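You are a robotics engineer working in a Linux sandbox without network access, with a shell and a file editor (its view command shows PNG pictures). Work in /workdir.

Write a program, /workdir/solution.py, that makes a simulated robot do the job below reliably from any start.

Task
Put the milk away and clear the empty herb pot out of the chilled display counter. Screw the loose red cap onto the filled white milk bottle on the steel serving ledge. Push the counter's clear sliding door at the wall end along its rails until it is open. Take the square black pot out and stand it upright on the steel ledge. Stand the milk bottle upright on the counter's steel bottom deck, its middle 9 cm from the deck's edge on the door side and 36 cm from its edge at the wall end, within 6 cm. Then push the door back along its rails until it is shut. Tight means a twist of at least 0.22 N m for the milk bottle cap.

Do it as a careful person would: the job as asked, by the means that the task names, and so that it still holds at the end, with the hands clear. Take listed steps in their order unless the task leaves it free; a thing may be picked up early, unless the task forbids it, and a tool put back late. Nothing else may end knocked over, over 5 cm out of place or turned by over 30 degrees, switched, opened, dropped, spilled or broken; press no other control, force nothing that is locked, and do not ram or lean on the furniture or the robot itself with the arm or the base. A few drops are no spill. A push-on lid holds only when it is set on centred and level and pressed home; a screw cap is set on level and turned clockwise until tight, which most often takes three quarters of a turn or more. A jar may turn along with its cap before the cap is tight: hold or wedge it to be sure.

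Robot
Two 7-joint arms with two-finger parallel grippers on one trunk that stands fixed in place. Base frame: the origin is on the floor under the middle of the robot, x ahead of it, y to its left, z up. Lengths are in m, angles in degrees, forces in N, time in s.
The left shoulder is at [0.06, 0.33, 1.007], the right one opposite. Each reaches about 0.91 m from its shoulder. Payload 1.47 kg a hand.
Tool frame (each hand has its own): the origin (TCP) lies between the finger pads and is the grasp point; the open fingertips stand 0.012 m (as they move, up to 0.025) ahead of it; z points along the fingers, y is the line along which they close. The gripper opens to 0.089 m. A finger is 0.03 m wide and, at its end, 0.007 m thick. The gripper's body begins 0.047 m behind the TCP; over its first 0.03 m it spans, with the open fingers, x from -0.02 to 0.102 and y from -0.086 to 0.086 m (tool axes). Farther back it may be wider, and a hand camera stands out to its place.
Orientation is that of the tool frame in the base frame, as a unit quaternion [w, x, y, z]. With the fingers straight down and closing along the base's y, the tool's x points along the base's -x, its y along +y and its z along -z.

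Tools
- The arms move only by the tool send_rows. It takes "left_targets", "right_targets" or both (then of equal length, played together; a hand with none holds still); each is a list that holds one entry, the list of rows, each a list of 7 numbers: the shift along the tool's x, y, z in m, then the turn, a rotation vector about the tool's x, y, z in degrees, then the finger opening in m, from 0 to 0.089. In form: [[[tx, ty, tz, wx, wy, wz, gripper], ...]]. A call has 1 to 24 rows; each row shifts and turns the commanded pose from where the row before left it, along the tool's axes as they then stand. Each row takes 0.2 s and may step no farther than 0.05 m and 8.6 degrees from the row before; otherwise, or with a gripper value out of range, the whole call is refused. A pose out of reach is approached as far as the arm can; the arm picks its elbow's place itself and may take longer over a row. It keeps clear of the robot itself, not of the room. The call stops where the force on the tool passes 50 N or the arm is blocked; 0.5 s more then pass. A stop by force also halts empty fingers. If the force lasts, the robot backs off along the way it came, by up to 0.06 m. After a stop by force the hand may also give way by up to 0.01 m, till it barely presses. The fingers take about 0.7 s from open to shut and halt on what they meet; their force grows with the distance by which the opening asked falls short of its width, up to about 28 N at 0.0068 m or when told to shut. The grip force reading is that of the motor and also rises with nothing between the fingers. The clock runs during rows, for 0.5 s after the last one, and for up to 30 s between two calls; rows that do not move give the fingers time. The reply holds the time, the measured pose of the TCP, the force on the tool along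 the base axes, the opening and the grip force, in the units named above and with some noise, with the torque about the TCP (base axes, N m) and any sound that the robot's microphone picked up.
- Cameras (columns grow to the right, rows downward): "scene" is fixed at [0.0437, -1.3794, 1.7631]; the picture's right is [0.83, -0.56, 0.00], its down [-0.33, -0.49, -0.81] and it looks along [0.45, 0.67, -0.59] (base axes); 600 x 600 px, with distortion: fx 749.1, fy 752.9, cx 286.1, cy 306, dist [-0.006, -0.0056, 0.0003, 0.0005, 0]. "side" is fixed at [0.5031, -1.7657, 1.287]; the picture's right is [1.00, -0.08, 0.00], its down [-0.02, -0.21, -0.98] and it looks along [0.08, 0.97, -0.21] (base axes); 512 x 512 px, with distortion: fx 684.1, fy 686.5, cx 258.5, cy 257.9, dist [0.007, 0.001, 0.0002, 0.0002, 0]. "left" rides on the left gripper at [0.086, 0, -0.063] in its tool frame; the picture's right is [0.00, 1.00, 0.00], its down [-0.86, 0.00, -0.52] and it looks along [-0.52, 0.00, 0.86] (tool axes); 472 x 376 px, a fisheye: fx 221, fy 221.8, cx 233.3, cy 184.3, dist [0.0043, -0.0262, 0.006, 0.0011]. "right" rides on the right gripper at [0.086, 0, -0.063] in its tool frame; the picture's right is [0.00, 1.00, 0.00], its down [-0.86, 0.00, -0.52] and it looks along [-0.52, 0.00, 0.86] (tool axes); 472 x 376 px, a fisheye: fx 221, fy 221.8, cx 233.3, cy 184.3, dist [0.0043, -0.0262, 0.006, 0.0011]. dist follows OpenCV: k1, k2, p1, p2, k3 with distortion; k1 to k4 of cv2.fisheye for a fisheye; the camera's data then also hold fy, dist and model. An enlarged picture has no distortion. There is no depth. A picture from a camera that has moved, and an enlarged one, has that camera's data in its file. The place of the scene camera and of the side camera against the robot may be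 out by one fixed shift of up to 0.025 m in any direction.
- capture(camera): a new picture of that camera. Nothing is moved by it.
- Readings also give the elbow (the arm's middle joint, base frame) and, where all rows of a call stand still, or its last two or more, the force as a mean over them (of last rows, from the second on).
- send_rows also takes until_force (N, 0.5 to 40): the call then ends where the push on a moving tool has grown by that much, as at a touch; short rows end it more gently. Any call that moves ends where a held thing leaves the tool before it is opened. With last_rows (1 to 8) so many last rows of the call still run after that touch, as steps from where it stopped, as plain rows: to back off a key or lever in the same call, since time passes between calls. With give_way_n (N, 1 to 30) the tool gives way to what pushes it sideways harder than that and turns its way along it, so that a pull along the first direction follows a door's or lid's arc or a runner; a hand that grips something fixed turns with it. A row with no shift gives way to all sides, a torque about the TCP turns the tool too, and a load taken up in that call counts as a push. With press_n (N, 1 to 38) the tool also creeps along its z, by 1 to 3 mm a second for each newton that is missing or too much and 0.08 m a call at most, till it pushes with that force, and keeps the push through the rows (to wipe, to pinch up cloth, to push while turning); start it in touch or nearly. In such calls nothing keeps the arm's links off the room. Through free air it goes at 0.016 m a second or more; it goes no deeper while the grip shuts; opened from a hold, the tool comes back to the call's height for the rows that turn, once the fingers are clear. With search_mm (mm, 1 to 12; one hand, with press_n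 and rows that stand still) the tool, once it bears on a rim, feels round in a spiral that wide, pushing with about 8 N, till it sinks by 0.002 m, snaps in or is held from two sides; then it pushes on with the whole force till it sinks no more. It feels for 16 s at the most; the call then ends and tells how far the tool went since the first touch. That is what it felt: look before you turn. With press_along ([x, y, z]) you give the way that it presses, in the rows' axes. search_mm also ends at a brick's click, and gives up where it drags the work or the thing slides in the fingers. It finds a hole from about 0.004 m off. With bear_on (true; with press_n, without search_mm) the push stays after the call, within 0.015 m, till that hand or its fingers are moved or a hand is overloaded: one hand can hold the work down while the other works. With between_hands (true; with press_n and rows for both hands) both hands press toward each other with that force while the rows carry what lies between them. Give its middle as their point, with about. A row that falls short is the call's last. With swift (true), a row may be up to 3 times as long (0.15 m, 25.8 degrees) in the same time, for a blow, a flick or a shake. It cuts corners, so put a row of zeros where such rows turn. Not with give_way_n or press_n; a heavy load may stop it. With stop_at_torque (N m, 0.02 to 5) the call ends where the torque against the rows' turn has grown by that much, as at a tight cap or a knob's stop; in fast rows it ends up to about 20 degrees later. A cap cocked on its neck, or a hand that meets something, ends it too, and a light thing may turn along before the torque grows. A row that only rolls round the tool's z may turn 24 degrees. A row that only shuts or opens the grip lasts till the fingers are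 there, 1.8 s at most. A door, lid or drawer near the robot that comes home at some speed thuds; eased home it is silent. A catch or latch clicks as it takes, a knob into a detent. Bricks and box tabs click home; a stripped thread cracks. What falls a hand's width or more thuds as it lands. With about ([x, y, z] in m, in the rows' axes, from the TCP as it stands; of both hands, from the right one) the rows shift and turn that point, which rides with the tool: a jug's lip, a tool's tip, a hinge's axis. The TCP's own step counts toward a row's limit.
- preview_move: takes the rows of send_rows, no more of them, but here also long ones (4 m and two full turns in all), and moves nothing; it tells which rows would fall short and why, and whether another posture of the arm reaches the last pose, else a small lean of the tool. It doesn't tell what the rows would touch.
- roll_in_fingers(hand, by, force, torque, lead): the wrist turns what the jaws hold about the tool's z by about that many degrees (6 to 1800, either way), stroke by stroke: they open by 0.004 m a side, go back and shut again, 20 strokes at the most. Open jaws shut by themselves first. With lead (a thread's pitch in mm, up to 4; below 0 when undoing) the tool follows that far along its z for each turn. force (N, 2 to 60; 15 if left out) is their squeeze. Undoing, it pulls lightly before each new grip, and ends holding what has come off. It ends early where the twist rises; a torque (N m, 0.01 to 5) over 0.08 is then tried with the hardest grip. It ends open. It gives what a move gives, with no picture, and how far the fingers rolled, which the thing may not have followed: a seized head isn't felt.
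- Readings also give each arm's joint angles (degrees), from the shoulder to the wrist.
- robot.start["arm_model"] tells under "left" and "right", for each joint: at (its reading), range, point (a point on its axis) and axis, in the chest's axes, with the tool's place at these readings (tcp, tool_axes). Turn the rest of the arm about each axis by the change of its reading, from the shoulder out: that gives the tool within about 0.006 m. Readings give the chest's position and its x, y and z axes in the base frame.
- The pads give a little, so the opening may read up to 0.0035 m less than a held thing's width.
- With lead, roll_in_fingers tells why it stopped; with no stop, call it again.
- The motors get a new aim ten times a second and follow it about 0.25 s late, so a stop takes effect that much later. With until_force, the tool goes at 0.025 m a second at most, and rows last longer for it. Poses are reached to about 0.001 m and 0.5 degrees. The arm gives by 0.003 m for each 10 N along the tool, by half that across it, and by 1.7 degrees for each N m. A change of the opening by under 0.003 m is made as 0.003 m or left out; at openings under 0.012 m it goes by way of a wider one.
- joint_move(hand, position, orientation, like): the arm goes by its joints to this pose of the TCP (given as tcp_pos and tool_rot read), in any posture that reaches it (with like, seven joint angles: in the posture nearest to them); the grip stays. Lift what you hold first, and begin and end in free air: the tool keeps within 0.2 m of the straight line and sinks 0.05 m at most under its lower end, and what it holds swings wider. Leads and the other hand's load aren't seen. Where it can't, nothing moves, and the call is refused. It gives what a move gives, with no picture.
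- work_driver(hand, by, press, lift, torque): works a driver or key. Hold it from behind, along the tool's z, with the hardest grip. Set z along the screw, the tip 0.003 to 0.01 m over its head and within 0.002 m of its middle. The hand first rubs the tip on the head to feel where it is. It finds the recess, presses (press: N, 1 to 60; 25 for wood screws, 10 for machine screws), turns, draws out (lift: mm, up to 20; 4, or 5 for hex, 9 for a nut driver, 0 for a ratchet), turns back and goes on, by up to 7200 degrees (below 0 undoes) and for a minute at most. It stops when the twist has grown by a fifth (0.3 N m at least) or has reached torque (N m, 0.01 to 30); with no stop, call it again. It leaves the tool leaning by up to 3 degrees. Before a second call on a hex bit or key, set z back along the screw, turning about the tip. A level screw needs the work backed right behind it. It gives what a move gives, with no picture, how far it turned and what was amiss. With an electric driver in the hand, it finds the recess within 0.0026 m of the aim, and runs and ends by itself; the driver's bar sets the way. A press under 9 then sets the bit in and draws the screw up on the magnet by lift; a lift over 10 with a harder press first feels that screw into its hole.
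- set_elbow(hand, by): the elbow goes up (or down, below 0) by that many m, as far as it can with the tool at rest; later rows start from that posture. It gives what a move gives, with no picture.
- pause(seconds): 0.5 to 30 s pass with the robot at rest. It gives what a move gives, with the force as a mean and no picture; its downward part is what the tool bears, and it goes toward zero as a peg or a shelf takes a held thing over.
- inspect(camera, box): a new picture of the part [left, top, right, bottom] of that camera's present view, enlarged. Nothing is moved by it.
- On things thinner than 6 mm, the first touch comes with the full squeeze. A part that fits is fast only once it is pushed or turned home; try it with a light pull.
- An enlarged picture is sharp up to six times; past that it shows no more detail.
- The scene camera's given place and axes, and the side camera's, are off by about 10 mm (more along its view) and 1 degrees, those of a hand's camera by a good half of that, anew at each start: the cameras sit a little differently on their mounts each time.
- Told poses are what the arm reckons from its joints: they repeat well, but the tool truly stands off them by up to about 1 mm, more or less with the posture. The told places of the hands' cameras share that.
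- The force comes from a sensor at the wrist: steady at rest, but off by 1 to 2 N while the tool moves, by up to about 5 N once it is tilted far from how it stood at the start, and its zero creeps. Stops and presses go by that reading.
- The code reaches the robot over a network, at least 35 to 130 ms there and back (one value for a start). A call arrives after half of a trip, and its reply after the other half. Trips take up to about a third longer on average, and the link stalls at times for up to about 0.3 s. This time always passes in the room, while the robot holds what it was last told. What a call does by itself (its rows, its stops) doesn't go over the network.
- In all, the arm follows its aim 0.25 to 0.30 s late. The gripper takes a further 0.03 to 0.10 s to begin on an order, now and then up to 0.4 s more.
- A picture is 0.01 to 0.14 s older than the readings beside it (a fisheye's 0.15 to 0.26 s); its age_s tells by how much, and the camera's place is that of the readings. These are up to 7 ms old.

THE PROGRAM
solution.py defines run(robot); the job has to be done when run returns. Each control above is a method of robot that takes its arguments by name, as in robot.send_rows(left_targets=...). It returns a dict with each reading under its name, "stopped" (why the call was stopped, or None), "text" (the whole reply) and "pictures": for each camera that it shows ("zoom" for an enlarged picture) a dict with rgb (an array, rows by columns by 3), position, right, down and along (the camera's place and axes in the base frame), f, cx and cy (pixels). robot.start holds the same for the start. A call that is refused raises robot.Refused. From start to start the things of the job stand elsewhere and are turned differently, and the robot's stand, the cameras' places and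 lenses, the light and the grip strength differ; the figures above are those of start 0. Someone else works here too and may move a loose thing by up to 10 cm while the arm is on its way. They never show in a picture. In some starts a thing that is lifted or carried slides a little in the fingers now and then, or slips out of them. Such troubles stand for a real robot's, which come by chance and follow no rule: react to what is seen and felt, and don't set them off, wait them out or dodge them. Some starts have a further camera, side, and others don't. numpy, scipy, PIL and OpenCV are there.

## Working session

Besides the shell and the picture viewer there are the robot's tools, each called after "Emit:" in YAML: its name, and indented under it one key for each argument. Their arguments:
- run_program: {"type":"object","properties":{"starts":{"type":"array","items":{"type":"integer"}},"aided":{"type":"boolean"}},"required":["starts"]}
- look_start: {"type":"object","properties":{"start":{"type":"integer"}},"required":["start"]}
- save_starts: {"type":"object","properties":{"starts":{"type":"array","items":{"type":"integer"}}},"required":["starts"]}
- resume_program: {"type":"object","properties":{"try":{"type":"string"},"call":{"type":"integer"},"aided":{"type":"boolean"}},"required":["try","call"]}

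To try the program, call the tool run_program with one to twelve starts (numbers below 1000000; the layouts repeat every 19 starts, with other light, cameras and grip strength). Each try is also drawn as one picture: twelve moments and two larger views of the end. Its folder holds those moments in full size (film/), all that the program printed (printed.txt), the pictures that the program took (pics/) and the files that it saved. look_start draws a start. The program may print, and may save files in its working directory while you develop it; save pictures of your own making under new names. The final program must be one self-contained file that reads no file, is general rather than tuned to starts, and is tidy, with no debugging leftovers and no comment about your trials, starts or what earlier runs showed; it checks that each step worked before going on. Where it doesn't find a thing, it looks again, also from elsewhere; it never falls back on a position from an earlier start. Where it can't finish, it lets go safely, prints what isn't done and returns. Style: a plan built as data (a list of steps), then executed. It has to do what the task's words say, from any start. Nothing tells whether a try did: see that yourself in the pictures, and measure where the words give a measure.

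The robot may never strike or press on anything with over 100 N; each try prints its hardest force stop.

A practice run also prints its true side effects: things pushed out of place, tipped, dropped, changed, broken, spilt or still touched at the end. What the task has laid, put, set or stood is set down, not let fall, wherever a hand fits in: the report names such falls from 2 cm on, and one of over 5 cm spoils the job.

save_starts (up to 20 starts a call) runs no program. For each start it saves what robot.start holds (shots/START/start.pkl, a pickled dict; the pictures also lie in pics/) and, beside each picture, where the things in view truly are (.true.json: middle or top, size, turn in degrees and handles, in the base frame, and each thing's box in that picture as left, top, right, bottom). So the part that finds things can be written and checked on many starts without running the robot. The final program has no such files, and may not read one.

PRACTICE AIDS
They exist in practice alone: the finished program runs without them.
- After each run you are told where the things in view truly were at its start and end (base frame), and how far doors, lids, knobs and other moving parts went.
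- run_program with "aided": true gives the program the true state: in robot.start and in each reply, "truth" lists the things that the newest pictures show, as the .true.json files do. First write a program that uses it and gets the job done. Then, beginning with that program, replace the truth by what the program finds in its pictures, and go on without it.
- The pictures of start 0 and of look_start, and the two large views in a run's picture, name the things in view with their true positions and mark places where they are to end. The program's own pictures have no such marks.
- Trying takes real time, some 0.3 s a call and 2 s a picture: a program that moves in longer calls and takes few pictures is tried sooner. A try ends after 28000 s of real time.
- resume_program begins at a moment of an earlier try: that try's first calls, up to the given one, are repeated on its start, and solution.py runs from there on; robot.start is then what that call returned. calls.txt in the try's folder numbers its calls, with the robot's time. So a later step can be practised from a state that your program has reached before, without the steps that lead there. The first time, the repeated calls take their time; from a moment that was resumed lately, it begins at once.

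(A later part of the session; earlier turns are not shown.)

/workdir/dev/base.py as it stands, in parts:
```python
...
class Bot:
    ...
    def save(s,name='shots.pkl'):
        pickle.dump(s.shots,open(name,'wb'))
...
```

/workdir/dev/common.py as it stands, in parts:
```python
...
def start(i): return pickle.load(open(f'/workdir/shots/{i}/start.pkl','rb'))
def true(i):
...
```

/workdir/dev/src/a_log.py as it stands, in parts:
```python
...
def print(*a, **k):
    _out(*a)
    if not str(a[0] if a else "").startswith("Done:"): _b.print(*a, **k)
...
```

Emit:
run_program:
  starts: [340563,994908,159176,415002,683554,51631,76954,862168,562913,99702,384452,612097]

```text
start 340563: the program ran to its end; ended at 445 s after 270 calls; force stops 0; side effects: none; picture: runs/026_start340563/film.png
truly, at the start (base frame, m): milk bottle middle [0.623, -0.154, 0.825], turned -58.0 degrees; wall end sliding door middle [0.824, -0.049, 0.964], slid to 0.0 (shut 0.0, open 0.54); square herb pot middle [0.803, 0.204, 0.755], turned 148.0 degrees; steel serving ledge top [0.605, -0.363, 0.71], turned 0.0 degrees; display counter deck top [0.98, -0.363, 0.68], turned 0.0 degrees
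truly, at the end (base frame, m): milk bottle middle [0.854, -0.134, 0.795], turned -48.0 degrees; wall end sliding door middle [0.824, -0.049, 0.964], slid to -0.0 (shut 0.0, open 0.54); square herb pot middle [0.606, 0.164, 0.785], turned 124.0 degrees; steel serving ledge top [0.605, -0.363, 0.71], turned 0.0 degrees; display counter deck top [0.98, -0.363, 0.68], turned 0.0 degrees
truly, parts that move: wall end sliding door slides from 0 (shut) to 540 (open) mm: 0 at the start, 0 to 539.5 on the way, -0 at the end; aisle end sliding door slides from 0 (shut) to 540 (open) mm: 0 at the start, 0 to 0 on the way, 0 at the end; counter power switch turns from -10 (shut) to 10 (open) degrees: 10 at the start, 10 to 10 on the way, 10 at the end; counter light switch turns from -10 (shut) to 10 (open) degrees: 10 at the start, 10 to 10 on the way, 10 at the end; swing stopper turns from 0 (shut) to 125 (open) degrees: 116.4 at the start, 116.4 to 116.4 on the way, 116.4 at the end; swing stopper turns from 0 (shut) to 125 (open) degrees: 115.4 at the start, 115.4 to 115.4 on the way, 115.4 at the end; swing stopper turns from 0 (shut) to 125 (open) degrees: 120.4 at the start, 120.4 to 120.4 on the way, 120.4 at the end; swing stopper turns from 0 (shut) to 125 (open) degrees: 116.4 at the start, 116.4 to 116.4 on the way, 116.4 at the end
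Done: find the counter
Done: find the cap and the bottle
Done: screw the cap onto the milk bottle
Done: see that the capped bottle stands
Done: push the door open
Done: stand the herb pot on the ledge
Done: stand the milk on the deck
Done: push the door shut
Done: see that the pot still stands on the ledge
Done: take the hands clear

start 994908: the program ran to its end; ended at 340 s after 217 calls; force stops 0; side effects: none; picture: runs/026_start994908/film.png
truly, at the start (base frame, m): milk bottle middle [0.545, -0.125, 0.825], turned -17.0 degrees; wall end sliding door middle [0.774, -0.049, 0.964], slid to 0.0 (shut 0.0, open 0.54); square herb pot middle [0.818, -0.129, 0.755], turned 66.0 degrees; steel serving ledge top [0.555, -0.363, 0.71], turned 0.0 degrees; display counter deck top [0.93, -0.363, 0.68], turned 0.0 degrees
truly, at the end (base frame, m): milk bottle middle [0.801, -0.132, 0.795], turned 11.0 degrees; wall end sliding door middle [0.774, -0.049, 0.964], slid to -0.0 (shut 0.0, open 0.54); square herb pot middle [0.553, 0.164, 0.785], turned 89.0 degrees; steel serving ledge top [0.555, -0.363, 0.71], turned 0.0 degrees; display counter deck top [0.93, -0.363, 0.68], turned 0.0 degrees; plastic tub middle [0.656, 0.665, 1.022], turned 62.0 degrees
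truly, parts that move: wall end sliding door slides from 0 (shut) to 540 (open) mm: 0 at the start, 0 to 539.5 on the way, -0 at the end; aisle end sliding door slides from 0 (shut) to 540 (open) mm: 0 at the start, 0 to 0 on the way, 0 at the end; counter power switch turns from -10 (shut) to 10 (open) degrees: 10 at the start, 10 to 10 on the way, 10 at the end; counter light switch turns from -10 (shut) to 10 (open) degrees: 10 at the start, 10 to 10 on the way, 10 at the end; swing stopper turns from 0 (shut) to 125 (open) degrees: 116.4 at the start, 116.4 to 116.4 on the way, 116.4 at the end; swing stopper turns from 0 (shut) to 125 (open) degrees: 115.4 at the start, 115.4 to 115.4 on the way, 115.4 at the end; swing stopper turns from 0 (shut) to 125 (open) degrees: 120.4 at the start, 120.4 to 120.4 on the way, 120.4 at the end
Done: find the counter
Done: find the cap and the bottle
Done: screw the cap onto the milk bottle
Done: see that the capped bottle stands
Done: push the door open
Done: stand the herb pot on the ledge
Done: stand the milk on the deck
Done: push the door shut
Done: see that the pot still stands on the ledge
Done: take the hands clear

start 159176: the program ran to its end; ended at 431 s after 276 calls; force stops 0; side effects: none; picture: runs/026_start159176/film.png
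truly, at the start (base frame, m): milk bottle middle [0.538, 0.238, 0.825], turned -157.0 degrees; wall end sliding door middle [0.582, 0.513, 0.964], slid to 0.0 (shut 0.0, open 0.54); square herb pot middle [0.685, 0.597, 0.755], turned -48.0 degrees; steel serving ledge top [0.649, 0.136, 0.71], turned 45.0 degrees; display counter deck top [0.914, 0.401, 0.68], turned 45.0 degrees; milk bottle cap middle [0.601, 0.177, 0.718], turned 45.0 degrees
truly, at the end (base frame, m): milk bottle middle [0.662, 0.471, 0.795], turned 172.0 degrees; wall end sliding door middle [0.582, 0.513, 0.964], slid to -0.0 (shut 0.0, open 0.54); square herb pot middle [0.72, 0.068, 0.785], turned -112.0 degrees; steel serving ledge top [0.649, 0.136, 0.71], turned 45.0 degrees; display counter deck top [0.914, 0.401, 0.68], turned 45.0 degrees; milk bottle cap middle [0.662, 0.471, 0.905], turned 79.0 degrees
truly, parts that move: wall end sliding door slides from 0 (shut) to 540 (open) mm: 0 at the start, 0 to 539.5 on the way, -0 at the end; aisle end sliding door slides from 0 (shut) to 540 (open) mm: 0 at the start, 0 to 0 on the way, 0 at the end; counter power switch turns from -10 (shut) to 10 (open) degrees: 10 at the start, 10 to 10 on the way, 10 at the end; counter light switch turns from -10 (shut) to 10 (open) degrees: 10 at the start, 10 to 10 on the way, 10 at the end; swing stopper turns from 0 (shut) to 125 (open) degrees: 116.4 at the start, 116.4 to 116.4 on the way, 116.4 at the end; swing stopper turns from 0 (shut) to 125 (open) degrees: 115.4 at the start, 115.4 to 115.4 on the way, 115.4 at the end; swing stopper turns from 0 (shut) to 125 (open) degrees: 120.4 at the start, 120.4 to 120.4 on the way, 120.4 at the end; counter thermostat dial turns from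 0 (shut) to 180 (open) degrees: 60 at the start, 60 to 60 on the way, 60 at the end
Done: find the counter
Done: find the cap and the bottle
Done: screw the cap onto the milk bottle
Done: see that the capped bottle stands
Done: push the door open
Done: stand the herb pot on the ledge
Done: stand the milk on the deck
Done: push the door shut
Done: see that the pot still stands on the ledge
Done: take the hands clear

start 415002: the program ran to its end; ended at 379 s after 220 calls; force stops 0; side effects: none; picture: runs/026_start415002/film.png
truly, at the start (base frame, m): milk bottle middle [0.536, -0.118, 0.825], turned 163.0 degrees; wall end sliding door middle [0.774, -0.049, 0.964], slid to 0.0 (shut 0.0, open 0.54); square herb pot middle [0.798, -0.147, 0.755], turned -176.0 degrees; steel serving ledge top [0.555, -0.363, 0.71], turned 0.0 degrees; display counter deck top [0.93, -0.363, 0.68], turned 0.0 degrees
truly, at the end (base frame, m): milk bottle middle [0.803, -0.132, 0.795], turned 156.0 degrees; wall end sliding door middle [0.774, -0.049, 0.964], slid to -0.0 (shut 0.0, open 0.54); square herb pot middle [0.557, 0.165, 0.785], turned -154.0 degrees; steel serving ledge top [0.555, -0.363, 0.71], turned 0.0 degrees; display counter deck top [0.93, -0.363, 0.68], turned 0.0 degrees; plastic tub middle [0.656, 0.665, 1.022], turned 62.0 degrees
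truly, parts that move: wall end sliding door slides from 0 (shut) to 540 (open) mm: 0 at the start, 0 to 539.5 on the way, -0 at the end; aisle end sliding door slides from 0 (shut) to 540 (open) mm: 0 at the start, 0 to 0 on the way, 0 at the end; counter power switch turns from -10 (shut) to 10 (open) degrees: 10 at the start, 10 to 10 on the way, 10 at the end; counter light switch turns from -10 (shut) to 10 (open) degrees: 10 at the start, 10 to 10 on the way, 10 at the end; swing stopper turns from 0 (shut) to 125 (open) degrees: 116.4 at the start, 116.4 to 116.4 on the way, 116.4 at the end; swing stopper turns from 0 (shut) to 125 (open) degrees: 115.4 at the start, 115.4 to 115.4 on the way, 115.4 at the end; swing stopper turns from 0 (shut) to 125 (open) degrees: 120.4 at the start, 120.4 to 120.4 on the way, 120.4 at the end; counter thermostat dial turns from 0 (shut) to 180 (open) degrees: 60 at the start, 60 to 60 on the way, 60 at the end
Done: find the counter
Done: find the cap and the bottle
Done: screw the cap onto the milk bottle
Done: see that the capped bottle stands
Done: push the door open
Done: stand the herb pot on the ledge
Done: stand the milk on the deck
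Done: push the door shut
Done: see that the pot still stands on the ledge
Done: take the hands clear

start 683554: the program ran to its end; ended at 336 s after 208 calls; force stops 0; side effects: none; picture: runs/026_start683554/film.png
truly, at the start (base frame, m): milk bottle middle [0.535, -0.099, 0.825], turned 152.0 degrees; wall end sliding door middle [0.774, 0.051, 0.964], slid to 0.0 (shut 0.0, open 0.54); square herb pot middle [0.839, 0.171, 0.755], turned -69.0 degrees; steel serving ledge top [0.555, -0.263, 0.71], turned 0.0 degrees; display counter deck top [0.93, -0.263, 0.68], turned 0.0 degrees; milk bottle cap middle [0.55, -0.2, 0.718], turned 0.0 degrees
truly, at the end (base frame, m): milk bottle middle [0.803, -0.032, 0.795], turned 154.0 degrees; wall end sliding door middle [0.774, 0.051, 0.964], slid to -0.0 (shut 0.0, open 0.54); square herb pot middle [0.556, 0.192, 0.785], turned -60.0 degrees; steel serving ledge top [0.555, -0.263, 0.71], turned 0.0 degrees; display counter deck top [0.93, -0.263, 0.68], turned 0.0 degrees
truly, parts that move: wall end sliding door slides from 0 (shut) to 540 (open) mm: 0 at the start, 0 to 539.5 on the way, -0 at the end; aisle end sliding door slides from 0 (shut) to 540 (open) mm: 0 at the start, 0 to 0 on the way, 0 at the end; swing stopper turns from 0 (shut) to 125 (open) degrees: 116.4 at the start, 116.4 to 116.4 on the way, 116.4 at the end; swing stopper turns from 0 (shut) to 125 (open) degrees: 115.4 at the start, 115.4 to 115.4 on the way, 115.4 at the end; swing stopper turns from 0 (shut) to 125 (open) degrees: 120.4 at the start, 120.4 to 120.4 on the way, 120.4 at the end
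Done: find the counter
Done: find the cap and the bottle
Done: screw the cap onto the milk bottle
Done: see that the capped bottle stands
Done: push the door open
Done: stand the herb pot on the ledge
Done: stand the milk on the deck
Done: push the door shut
Done: see that the pot still stands on the ledge
Done: take the hands clear

start 51631: the program ran to its end; ended at 382 s after 237 calls; force stops 0; side effects: none; picture: runs/026_start51631/film.png
truly, at the start (base frame, m): milk bottle middle [0.575, -0.098, 0.825], turned 110.0 degrees; wall end sliding door middle [0.774, 0.001, 0.964], slid to 0.0 (shut 0.0, open 0.54); square herb pot middle [0.869, 0.021, 0.755], turned -141.0 degrees; steel serving ledge top [0.555, -0.312, 0.71], turned 0.0 degrees; display counter deck top [0.93, -0.312, 0.68], turned 0.0 degrees; milk bottle cap middle [0.55, -0.25, 0.718], turned 0.0 degrees
truly, at the end (base frame, m): milk bottle middle [0.802, -0.084, 0.795], turned 110.0 degrees; wall end sliding door middle [0.774, 0.001, 0.964], slid to -0.0 (shut 0.0, open 0.54); square herb pot middle [0.552, 0.213, 0.785], turned -139.0 degrees; steel serving ledge top [0.555, -0.312, 0.71], turned 0.0 degrees; display counter deck top [0.93, -0.312, 0.68], turned 0.0 degrees
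truly, parts that move: wall end sliding door slides from 0 (shut) to 540 (open) mm: 0 at the start, 0 to 539.5 on the way, -0 at the end; aisle end sliding door slides from 0 (shut) to 540 (open) mm: 0 at the start, 0 to 0 on the way, 0 at the end; swing stopper turns from 0 (shut) to 125 (open) degrees: 116.4 at the start, 116.4 to 116.4 on the way, 116.4 at the end; swing stopper turns from 0 (shut) to 125 (open) degrees: 116.4 at the start, 116.4 to 116.4 on the way, 116.4 at the end; swing stopper turns from 0 (shut) to 125 (open) degrees: 120.4 at the start, 120.4 to 120.4 on the way, 120.4 at the end
Done: find the counter
Done: find the cap and the bottle
Done: screw the cap onto the milk bottle
Done: see that the capped bottle stands
Done: push the door open
Done: stand the herb pot on the ledge
Done: stand the milk on the deck
Done: push the door shut
Done: see that the pot still stands on the ledge
Done: take the hands clear

start 76954: the program ran to its end; ended at 392 s after 243 calls; force stops 0; side effects: none; picture: runs/026_start76954/film.png
truly, at the start (base frame, m): milk bottle middle [0.536, -0.118, 0.825], turned 163.0 degrees; wall end sliding door middle [0.774, -0.049, 0.964], slid to 0.0 (shut 0.0, open 0.54); square herb pot middle [0.798, -0.147, 0.755], turned -176.0 degrees; steel serving ledge top [0.555, -0.363, 0.71], turned 0.0 degrees; display counter deck top [0.93, -0.363, 0.68], turned 0.0 degrees; milk bottle cap middle [0.55, -0.3, 0.718], turned 0.0 degrees
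truly, at the end (base frame, m): milk bottle middle [0.8, -0.134, 0.795], turned -145.0 degrees; wall end sliding door middle [0.774, -0.049, 0.964], slid to -0.0 (shut 0.0, open 0.54); square herb pot middle [0.555, 0.163, 0.785], turned -155.0 degrees; steel serving ledge top [0.555, -0.363, 0.71], turned 0.0 degrees; display counter deck top [0.93, -0.363, 0.68], turned 0.0 degrees; plastic tub middle [0.656, 0.665, 1.022], turned 62.0 degrees
truly, parts that move: wall end sliding door slides from 0 (shut) to 540 (open) mm: 0 at the start, 0 to 539.5 on the way, -0 at the end; aisle end sliding door slides from 0 (shut) to 540 (open) mm: 0 at the start, 0 to 0 on the way, 0 at the end; counter power switch turns from -10 (shut) to 10 (open) degrees: 10 at the start, 10 to 10 on the way, 10 at the end; counter light switch turns from -10 (shut) to 10 (open) degrees: 10 at the start, 10 to 10 on the way, 10 at the end; swing stopper turns from 0 (shut) to 125 (open) degrees: 116.4 at the start, 116.4 to 116.4 on the way, 116.4 at the end; swing stopper turns from 0 (shut) to 125 (open) degrees: 115.4 at the start, 115.4 to 115.4 on the way, 115.4 at the end; swing stopper turns from 0 (shut) to 125 (open) degrees: 120.4 at the start, 120.4 to 120.4 on the way, 120.4 at the end
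Done: find the counter
Done: find the cap and the bottle
Done: screw the cap onto the milk bottle
Done: see that the capped bottle stands
Done: push the door open
Done: stand the herb pot on the ledge
Done: stand the milk on the deck
Done: push the door shut
Done: see that the pot still stands on the ledge
Done: take the hands clear

start 862168: the program ran to its end; ended at 302 s after 210 calls; force stops 0; side effects: none; picture: runs/026_start862168/film.png
truly, at the start (base frame, m): milk bottle middle [0.583, -0.031, 0.825], turned -6.0 degrees; wall end sliding door middle [0.774, 0.051, 0.964], slid to 0.0 (shut 0.0, open 0.54); square herb pot middle [0.841, 0.127, 0.755], turned 178.0 degrees; steel serving ledge top [0.555, -0.263, 0.71], turned 0.0 degrees; display counter deck top [0.93, -0.263, 0.68], turned 0.0 degrees
truly, at the end (base frame, m): milk bottle middle [0.804, -0.029, 0.795], turned -7.0 degrees; wall end sliding door middle [0.774, 0.051, 0.964], slid to -0.0 (shut 0.0, open 0.54); square herb pot middle [0.557, 0.266, 0.785], turned -143.0 degrees; steel serving ledge top [0.555, -0.263, 0.71], turned 0.0 degrees; display counter deck top [0.93, -0.263, 0.68], turned 0.0 degrees
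truly, parts that move: wall end sliding door slides from 0 (shut) to 540 (open) mm: 0 at the start, 0 to 539.5 on the way, -0 at the end; aisle end sliding door slides from 0 (shut) to 540 (open) mm: 0 at the start, 0 to 0 on the way, 0 at the end; counter power switch turns from -10 (shut) to 10 (open) degrees: 10 at the start, 10 to 10 on the way, 10 at the end; counter light switch turns from -10 (shut) to 10 (open) degrees: 10 at the start, 10 to 10 on the way, 10 at the end; swing stopper turns from 0 (shut) to 125 (open) degrees: 116.4 at the start, 116.4 to 116.4 on the way, 116.4 at the end; swing stopper turns from 0 (shut) to 125 (open) degrees: 115.4 at the start, 115.4 to 115.4 on the way, 115.4 at the end; swing stopper turns from 0 (shut) to 125 (open) degrees: 120.4 at the start, 120.4 to 120.4 on the way, 120.4 at the end; swing stopper turns from 0 (shut) to 125 (open) degrees: 116.4 at the start, 116.4 to 116.4 on the way, 116.4 at the end
Done: find the counter
Done: find the cap and the bottle
Done: screw the cap onto the milk bottle
Done: see that the capped bottle stands
Done: push the door open
Done: stand the herb pot on the ledge
Done: stand the milk on the deck
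Done: push the door shut
Done: see that the pot still stands on the ledge
Done: take the hands clear

start 562913: the program ran to its end; ended at 377 s after 236 calls; force stops 0; side effects: none; picture: runs/026_start562913/film.png
truly, at the start (base frame, m): milk bottle middle [0.558, -0.043, 0.825], turned -79.0 degrees; wall end sliding door middle [0.774, 0.001, 0.964], slid to 0.0 (shut 0.0, open 0.54); square herb pot middle [0.849, 0.043, 0.755], turned -123.0 degrees; steel serving ledge top [0.555, -0.312, 0.71], turned 0.0 degrees; display counter deck top [0.93, -0.312, 0.68], turned 0.0 degrees
truly, at the end (base frame, m): milk bottle middle [0.802, -0.083, 0.795], turned -80.0 degrees; wall end sliding door middle [0.774, 0.001, 0.964], slid to -0.0 (shut 0.0, open 0.54); square herb pot middle [0.551, 0.216, 0.785], turned -125.0 degrees; steel serving ledge top [0.555, -0.312, 0.71], turned 0.0 degrees; display counter deck top [0.93, -0.312, 0.68], turned 0.0 degrees
truly, parts that move: wall end sliding door slides from 0 (shut) to 540 (open) mm: 0 at the start, 0 to 539.5 on the way, -0 at the end; aisle end sliding door slides from 0 (shut) to 540 (open) mm: 0 at the start, 0 to 0 on the way, 0 at the end; swing stopper turns from 0 (shut) to 125 (open) degrees: 116.4 at the start, 116.4 to 116.4 on the way, 116.4 at the end; swing stopper turns from 0 (shut) to 125 (open) degrees: 115.4 at the start, 115.4 to 115.4 on the way, 115.4 at the end; swing stopper turns from 0 (shut) to 125 (open) degrees: 120.4 at the start, 120.4 to 120.4 on the way, 120.4 at the end; swing stopper turns from 0 (shut) to 125 (open) degrees: 116.4 at the start, 116.4 to 116.4 on the way, 116.4 at the end
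Done: find the counter
Done: find the cap and the bottle
Done: screw the cap onto the milk bottle
Done: see that the capped bottle stands
Done: push the door open
Done: stand the herb pot on the ledge
Done: stand the milk on the deck
Done: push the door shut
Done: see that the pot still stands on the ledge
Done: take the hands clear

start 99702: the program ran to its end; ended at 373 s after 228 calls; force stops 0; side effects: none; picture: runs/026_start99702/film.png
truly, at the start (base frame, m): milk bottle middle [0.57, 0.023, 0.825], turned -150.0 degrees; wall end sliding door middle [0.774, 0.051, 0.964], slid to 0.0 (shut 0.0, open 0.54); square herb pot middle [0.768, -0.095, 0.755], turned -159.0 degrees; steel serving ledge top [0.555, -0.263, 0.71], turned 0.0 degrees; display counter deck top [0.93, -0.263, 0.68], turned 0.0 degrees; milk bottle cap middle [0.55, -0.2, 0.718], turned 0.0 degrees
truly, at the end (base frame, m): milk bottle middle [0.804, -0.03, 0.795], turned -124.0 degrees; wall end sliding door middle [0.774, 0.051, 0.964], slid to -0.0 (shut 0.0, open 0.54); square herb pot middle [0.555, 0.263, 0.785], turned -142.0 degrees; steel serving ledge top [0.555, -0.263, 0.71], turned 0.0 degrees; display counter deck top [0.93, -0.263, 0.68], turned 0.0 degrees
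truly, parts that move: wall end sliding door slides from 0 (shut) to 540 (open) mm: 0 at the start, 0 to 539.5 on the way, -0 at the end; aisle end sliding door slides from 0 (shut) to 540 (open) mm: 0 at the start, 0 to 0 on the way, 0 at the end; counter power switch turns from -10 (shut) to 10 (open) degrees: 10 at the start, 10 to 10 on the way, 10 at the end; counter light switch turns from -10 (shut) to 10 (open) degrees: 10 at the start, 10 to 10 on the way, 10 at the end; swing stopper turns from 0 (shut) to 125 (open) degrees: 116.4 at the start, 116.4 to 116.4 on the way, 116.4 at the end; swing stopper turns from 0 (shut) to 125 (open) degrees: 116.4 at the start, 116.4 to 116.4 on the way, 116.4 at the end; swing stopper turns from 0 (shut) to 125 (open) degrees: 115.4 at the start, 115.4 to 115.4 on the way, 115.4 at the end; swing stopper turns from 0 (shut) to 125 (open) degrees: 120.4 at the start, 120.4 to 120.4 on the way, 120.4 at the end
Done: find the counter
Done: find the cap and the bottle
Done: screw the cap onto the milk bottle
Done: see that the capped bottle stands
Done: push the door open
Done: stand the herb pot on the ledge
Done: stand the milk on the deck
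Done: push the door shut
Done: see that the pot still stands on the ledge
Done: take the hands clear

start 384452: the program ran to its end; ended at 379 s after 225 calls; force stops 0; side effects: none; picture: runs/026_start384452/film.png
truly, at the start (base frame, m): milk bottle middle [0.572, -0.088, 0.825], turned -1.0 degrees; wall end sliding door middle [0.774, -0.049, 0.964], slid to 0.0 (shut 0.0, open 0.54); square herb pot middle [0.76, -0.146, 0.755], turned -101.0 degrees; steel serving ledge top [0.555, -0.363, 0.71], turned 0.0 degrees; display counter deck top [0.93, -0.363, 0.68], turned 0.0 degrees
truly, at the end (base frame, m): milk bottle middle [0.808, -0.134, 0.795], turned -15.0 degrees; wall end sliding door middle [0.774, -0.049, 0.964], slid to -0.0 (shut 0.0, open 0.54); square herb pot middle [0.555, 0.164, 0.785], turned -66.0 degrees; steel serving ledge top [0.555, -0.363, 0.71], turned 0.0 degrees; display counter deck top [0.93, -0.363, 0.68], turned 0.0 degrees; plastic tub middle [0.656, 0.665, 1.022], turned 62.0 degrees
truly, parts that move: wall end sliding door slides from 0 (shut) to 540 (open) mm: 0 at the start, 0 to 539.5 on the way, -0 at the end; aisle end sliding door slides from 0 (shut) to 540 (open) mm: 0 at the start, 0 to 0 on the way, 0 at the end; counter power switch turns from -10 (shut) to 10 (open) degrees: 10 at the start, 10 to 10 on the way, 10 at the end; counter light switch turns from -10 (shut) to 10 (open) degrees: 10 at the start, 10 to 10 on the way, 10 at the end; swing stopper turns from 0 (shut) to 125 (open) degrees: 115.4 at the start, 115.4 to 115.4 on the way, 115.4 at the end; swing stopper turns from 0 (shut) to 125 (open) degrees: 115.4 at the start, 115.4 to 115.4 on the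 way, 115.4 at the end; swing stopper turns from 0 (shut) to 125 (open) degrees: 120.4 at the start, 120.4 to 120.4 on the way, 120.4 at the end; swing stopper turns from 0 (shut) to 125 (open) degrees: 116.4 at the start, 116.4 to 116.4 on the way, 116.4 at the end
Done: find the counter
Done: find the cap and the bottle
Done: screw the cap onto the milk bottle
Done: see that the capped bottle stands
Done: push the door open
Done: stand the herb pot on the ledge
Done: stand the milk on the deck
Done: push the door shut
Done: see that the pot still stands on the ledge
Done: take the hands clear

start 612097: the program ran to its end; ended at 314 s after 195 calls; force stops 0; side effects: none; picture: runs/026_start612097/film.png
truly, at the start (base frame, m): milk bottle middle [0.523, -0.098, 0.825], turned 7.0 degrees; wall end sliding door middle [0.774, 0.051, 0.964], slid to 0.0 (shut 0.0, open 0.54); square herb pot middle [0.774, 0.129, 0.755], turned -18.0 degrees; steel serving ledge top [0.555, -0.263, 0.71], turned 0.0 degrees; display counter deck top [0.93, -0.263, 0.68], turned 0.0 degrees; milk bottle cap middle [0.55, -0.2, 0.718], turned 0.0 degrees
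truly, at the end (base frame, m): milk bottle middle [0.805, -0.041, 0.795], turned 23.0 degrees; wall end sliding door middle [0.774, 0.051, 0.964], slid to -0.0 (shut 0.0, open 0.54); square herb pot middle [0.556, 0.259, 0.785], turned 35.0 degrees; steel serving ledge top [0.555, -0.263, 0.71], turned 0.0 degrees; display counter deck top [0.93, -0.263, 0.68], turned 0.0 degrees
truly, parts that move: wall end sliding door slides from 0 (shut) to 540 (open) mm: 0 at the start, 0 to 539.5 on the way, -0 at the end; aisle end sliding door slides from 0 (shut) to 540 (open) mm: 0 at the start, 0 to 0 on the way, 0 at the end; swing stopper turns from 0 (shut) to 125 (open) degrees: 116.4 at the start, 116.4 to 116.4 on the way, 116.4 at the end; swing stopper turns from 0 (shut) to 125 (open) degrees: 116.4 at the start, 116.4 to 116.4 on the way, 116.4 at the end; swing stopper turns from 0 (shut) to 125 (open) degrees: 115.4 at the start, 115.4 to 115.4 on the way, 115.4 at the end; swing stopper turns from 0 (shut) to 125 (open) degrees: 120.4 at the start, 120.4 to 120.4 on the way, 120.4 at the end
Done: find the counter
Done: find the cap and the bottle
Done: screw the cap onto the milk bottle
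Done: see that the capped bottle stands
Done: push the door open
Done: stand the herb pot on the ledge
Done: stand the milk on the deck
Done: push the door shut
Done: see that the pot still stands on the ledge
Done: take the hands clear
```

```bash
cd /workdir; python - <<'E'
import glob,re,collections
rows=[]
for d in sorted(glob.glob('runs/02[346]_start*')):
    s=int(d.split('start')[1])
    seq=''.join({'send_rows':'s','joint_move':'j','capture':'c','inspect':'i'}.get(l.split()[3],'?') for l in open(d+'/calls.txt') if len(l.split())>3)
    picks=len(re.findall(r'[ic]ss+csc',seq))
    carries=re.findall(r'sc(?:sc)+s+',seq)
    rows.append((s%19,s,len(carries),[len(re.findall('c',c)) for c in carries]))
for r in sorted(rows): print(*r)
E
```

```text
0 209 2 [8, 7]
0 562913 2 [8, 8]
1 210 2 [7, 8]
2 211 2 [7, 7]
3 212 3 [3, 7, 8]
4 213 3 [5, 8, 9]
4 76954 5 [5, 2, 3, 8, 9]
4 415002 3 [5, 8, 9]
5 214 2 [9, 8]
5 862168 2 [8, 8]
6 215 3 [4, 10, 9]
6 384452 3 [5, 9, 9]
7 216 2 [7, 8]
7 340563 4 [3, 2, 8, 8]
8 217 2 [8, 7]
8 51631 2 [8, 8]
9 218 5 [5, 2, 3, 9, 8]
9 99702 3 [5, 9, 8]
10 200 2 [8, 8]
10 219 4 [3, 3, 7, 8]
10 683554 2 [8, 8]
11 201 4 [3, 8, 5, 2]
11 220 3 [4, 8, 7]
11 994908 3 [4, 10, 8]
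12 202 2 [7, 7]
12 221 2 [7, 8]
12 612097 2 [7, 8]
13 203 4 [4, 4, 9, 8]
13 222 4 [4, 5, 9, 8]
13 159176 4 [4, 3, 9, 8]
14 204 2 [10, 7]
14 223 2 [8, 8]
15 205 2 [9, 7]
16 206 3 [4, 9, 8]
17 207 2 [8, 8]
18 208 2 [7, 8]
```

View /workdir/runs/026_start340563/film.png

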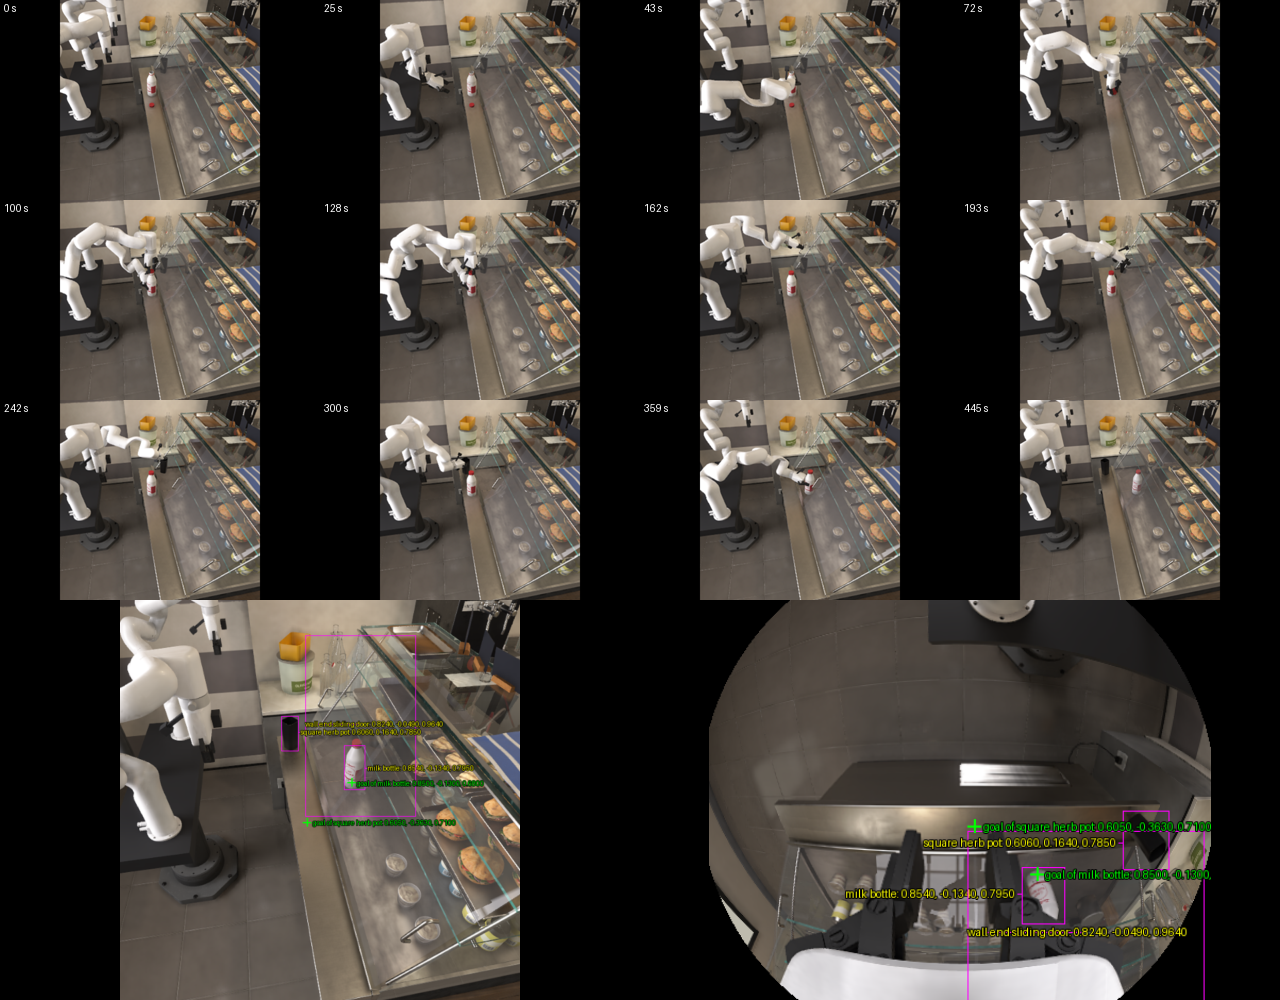

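```bash
cd /workdir; python - <<'E'
import glob,re,json
from PIL import Image, ImageDraw
want={'026_start76954':1,'026_start340563':0,'024_start218':1,'024_start219':0,'023_start201':2}
W=Image.new('RGB',(5*300,2*240))
for col,(d,k) in enumerate(want.items()):
    L=[l.split() for l in open(f'runs/{d}/calls.txt') if len(l.split())>3]
    seq=''.join({'send_rows':'s','joint_move':'j','capture':'c','inspect':'i'}.get(l[3],'?') for l in L)
    m=list(re.finditer(r'sc(?:sc)+s+',seq))[k]
    idx=[i for i in range(m.start(),m.end()) if seq[i]=='c']
    nth=lambda i: sum(ch in 'ci' for ch in seq[:i])
    pics=[p for p in sorted(glob.glob(f'runs/{d}/pics/*.png')) if not p.split('/')[-1].startswith('000')]
    for row,i in enumerate((idx[0],idx[-1])):
        p=pics[nth(i)]; print(d,L[i][:2],p.split('/')[-1])
        im=Image.open(p).resize((300,240)); ImageDraw.Draw(im).text((2,2),d+' '+L[i][1],fill='yellow'); W.paste(im,(col*300,row*240))
W.save('/tmp/m.png')
f=sorted(glob.glob('shots/0/**/*scene*.true.json',recursive=True))[0]
t=json.load(open(f))
for x in (t if isinstance(t,list) else t.get('things',t)):
    if 'goal' in str(x) or 'ledge' in str(x): print(str(x)[:300])
E
```

```text
026_start76954 ['142', '229.5'] 171_right.png
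026_start76954 ['144', '230.6'] 173_right.png
026_start340563 ['156', '251.0'] 185_left.png
026_start340563 ['160', '254.4'] 189_left.png
024_start218 ['141', '221.4'] 170_left.png
024_start218 ['143', '222.5'] 172_left.png
024_start219 ['127', '207.1'] 153_left.png
024_start219 ['131', '210.0'] 157_left.png
023_start201 ['168', '278.4'] 201_right.png
023_start201 ['176', '285.1'] 209_right.png
{'name': 'steel serving ledge', 'top': [0.555, -0.312, 0.71], 'size': [0.12, 1.2], 'yaw': 0.0}
```

View /tmp/m.png

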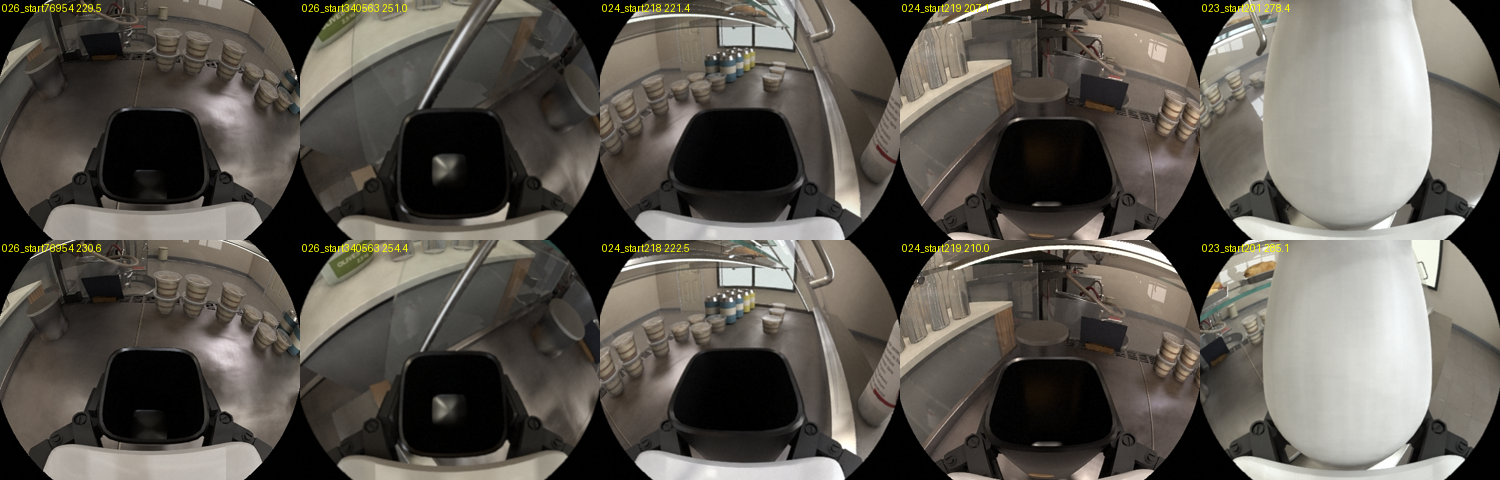

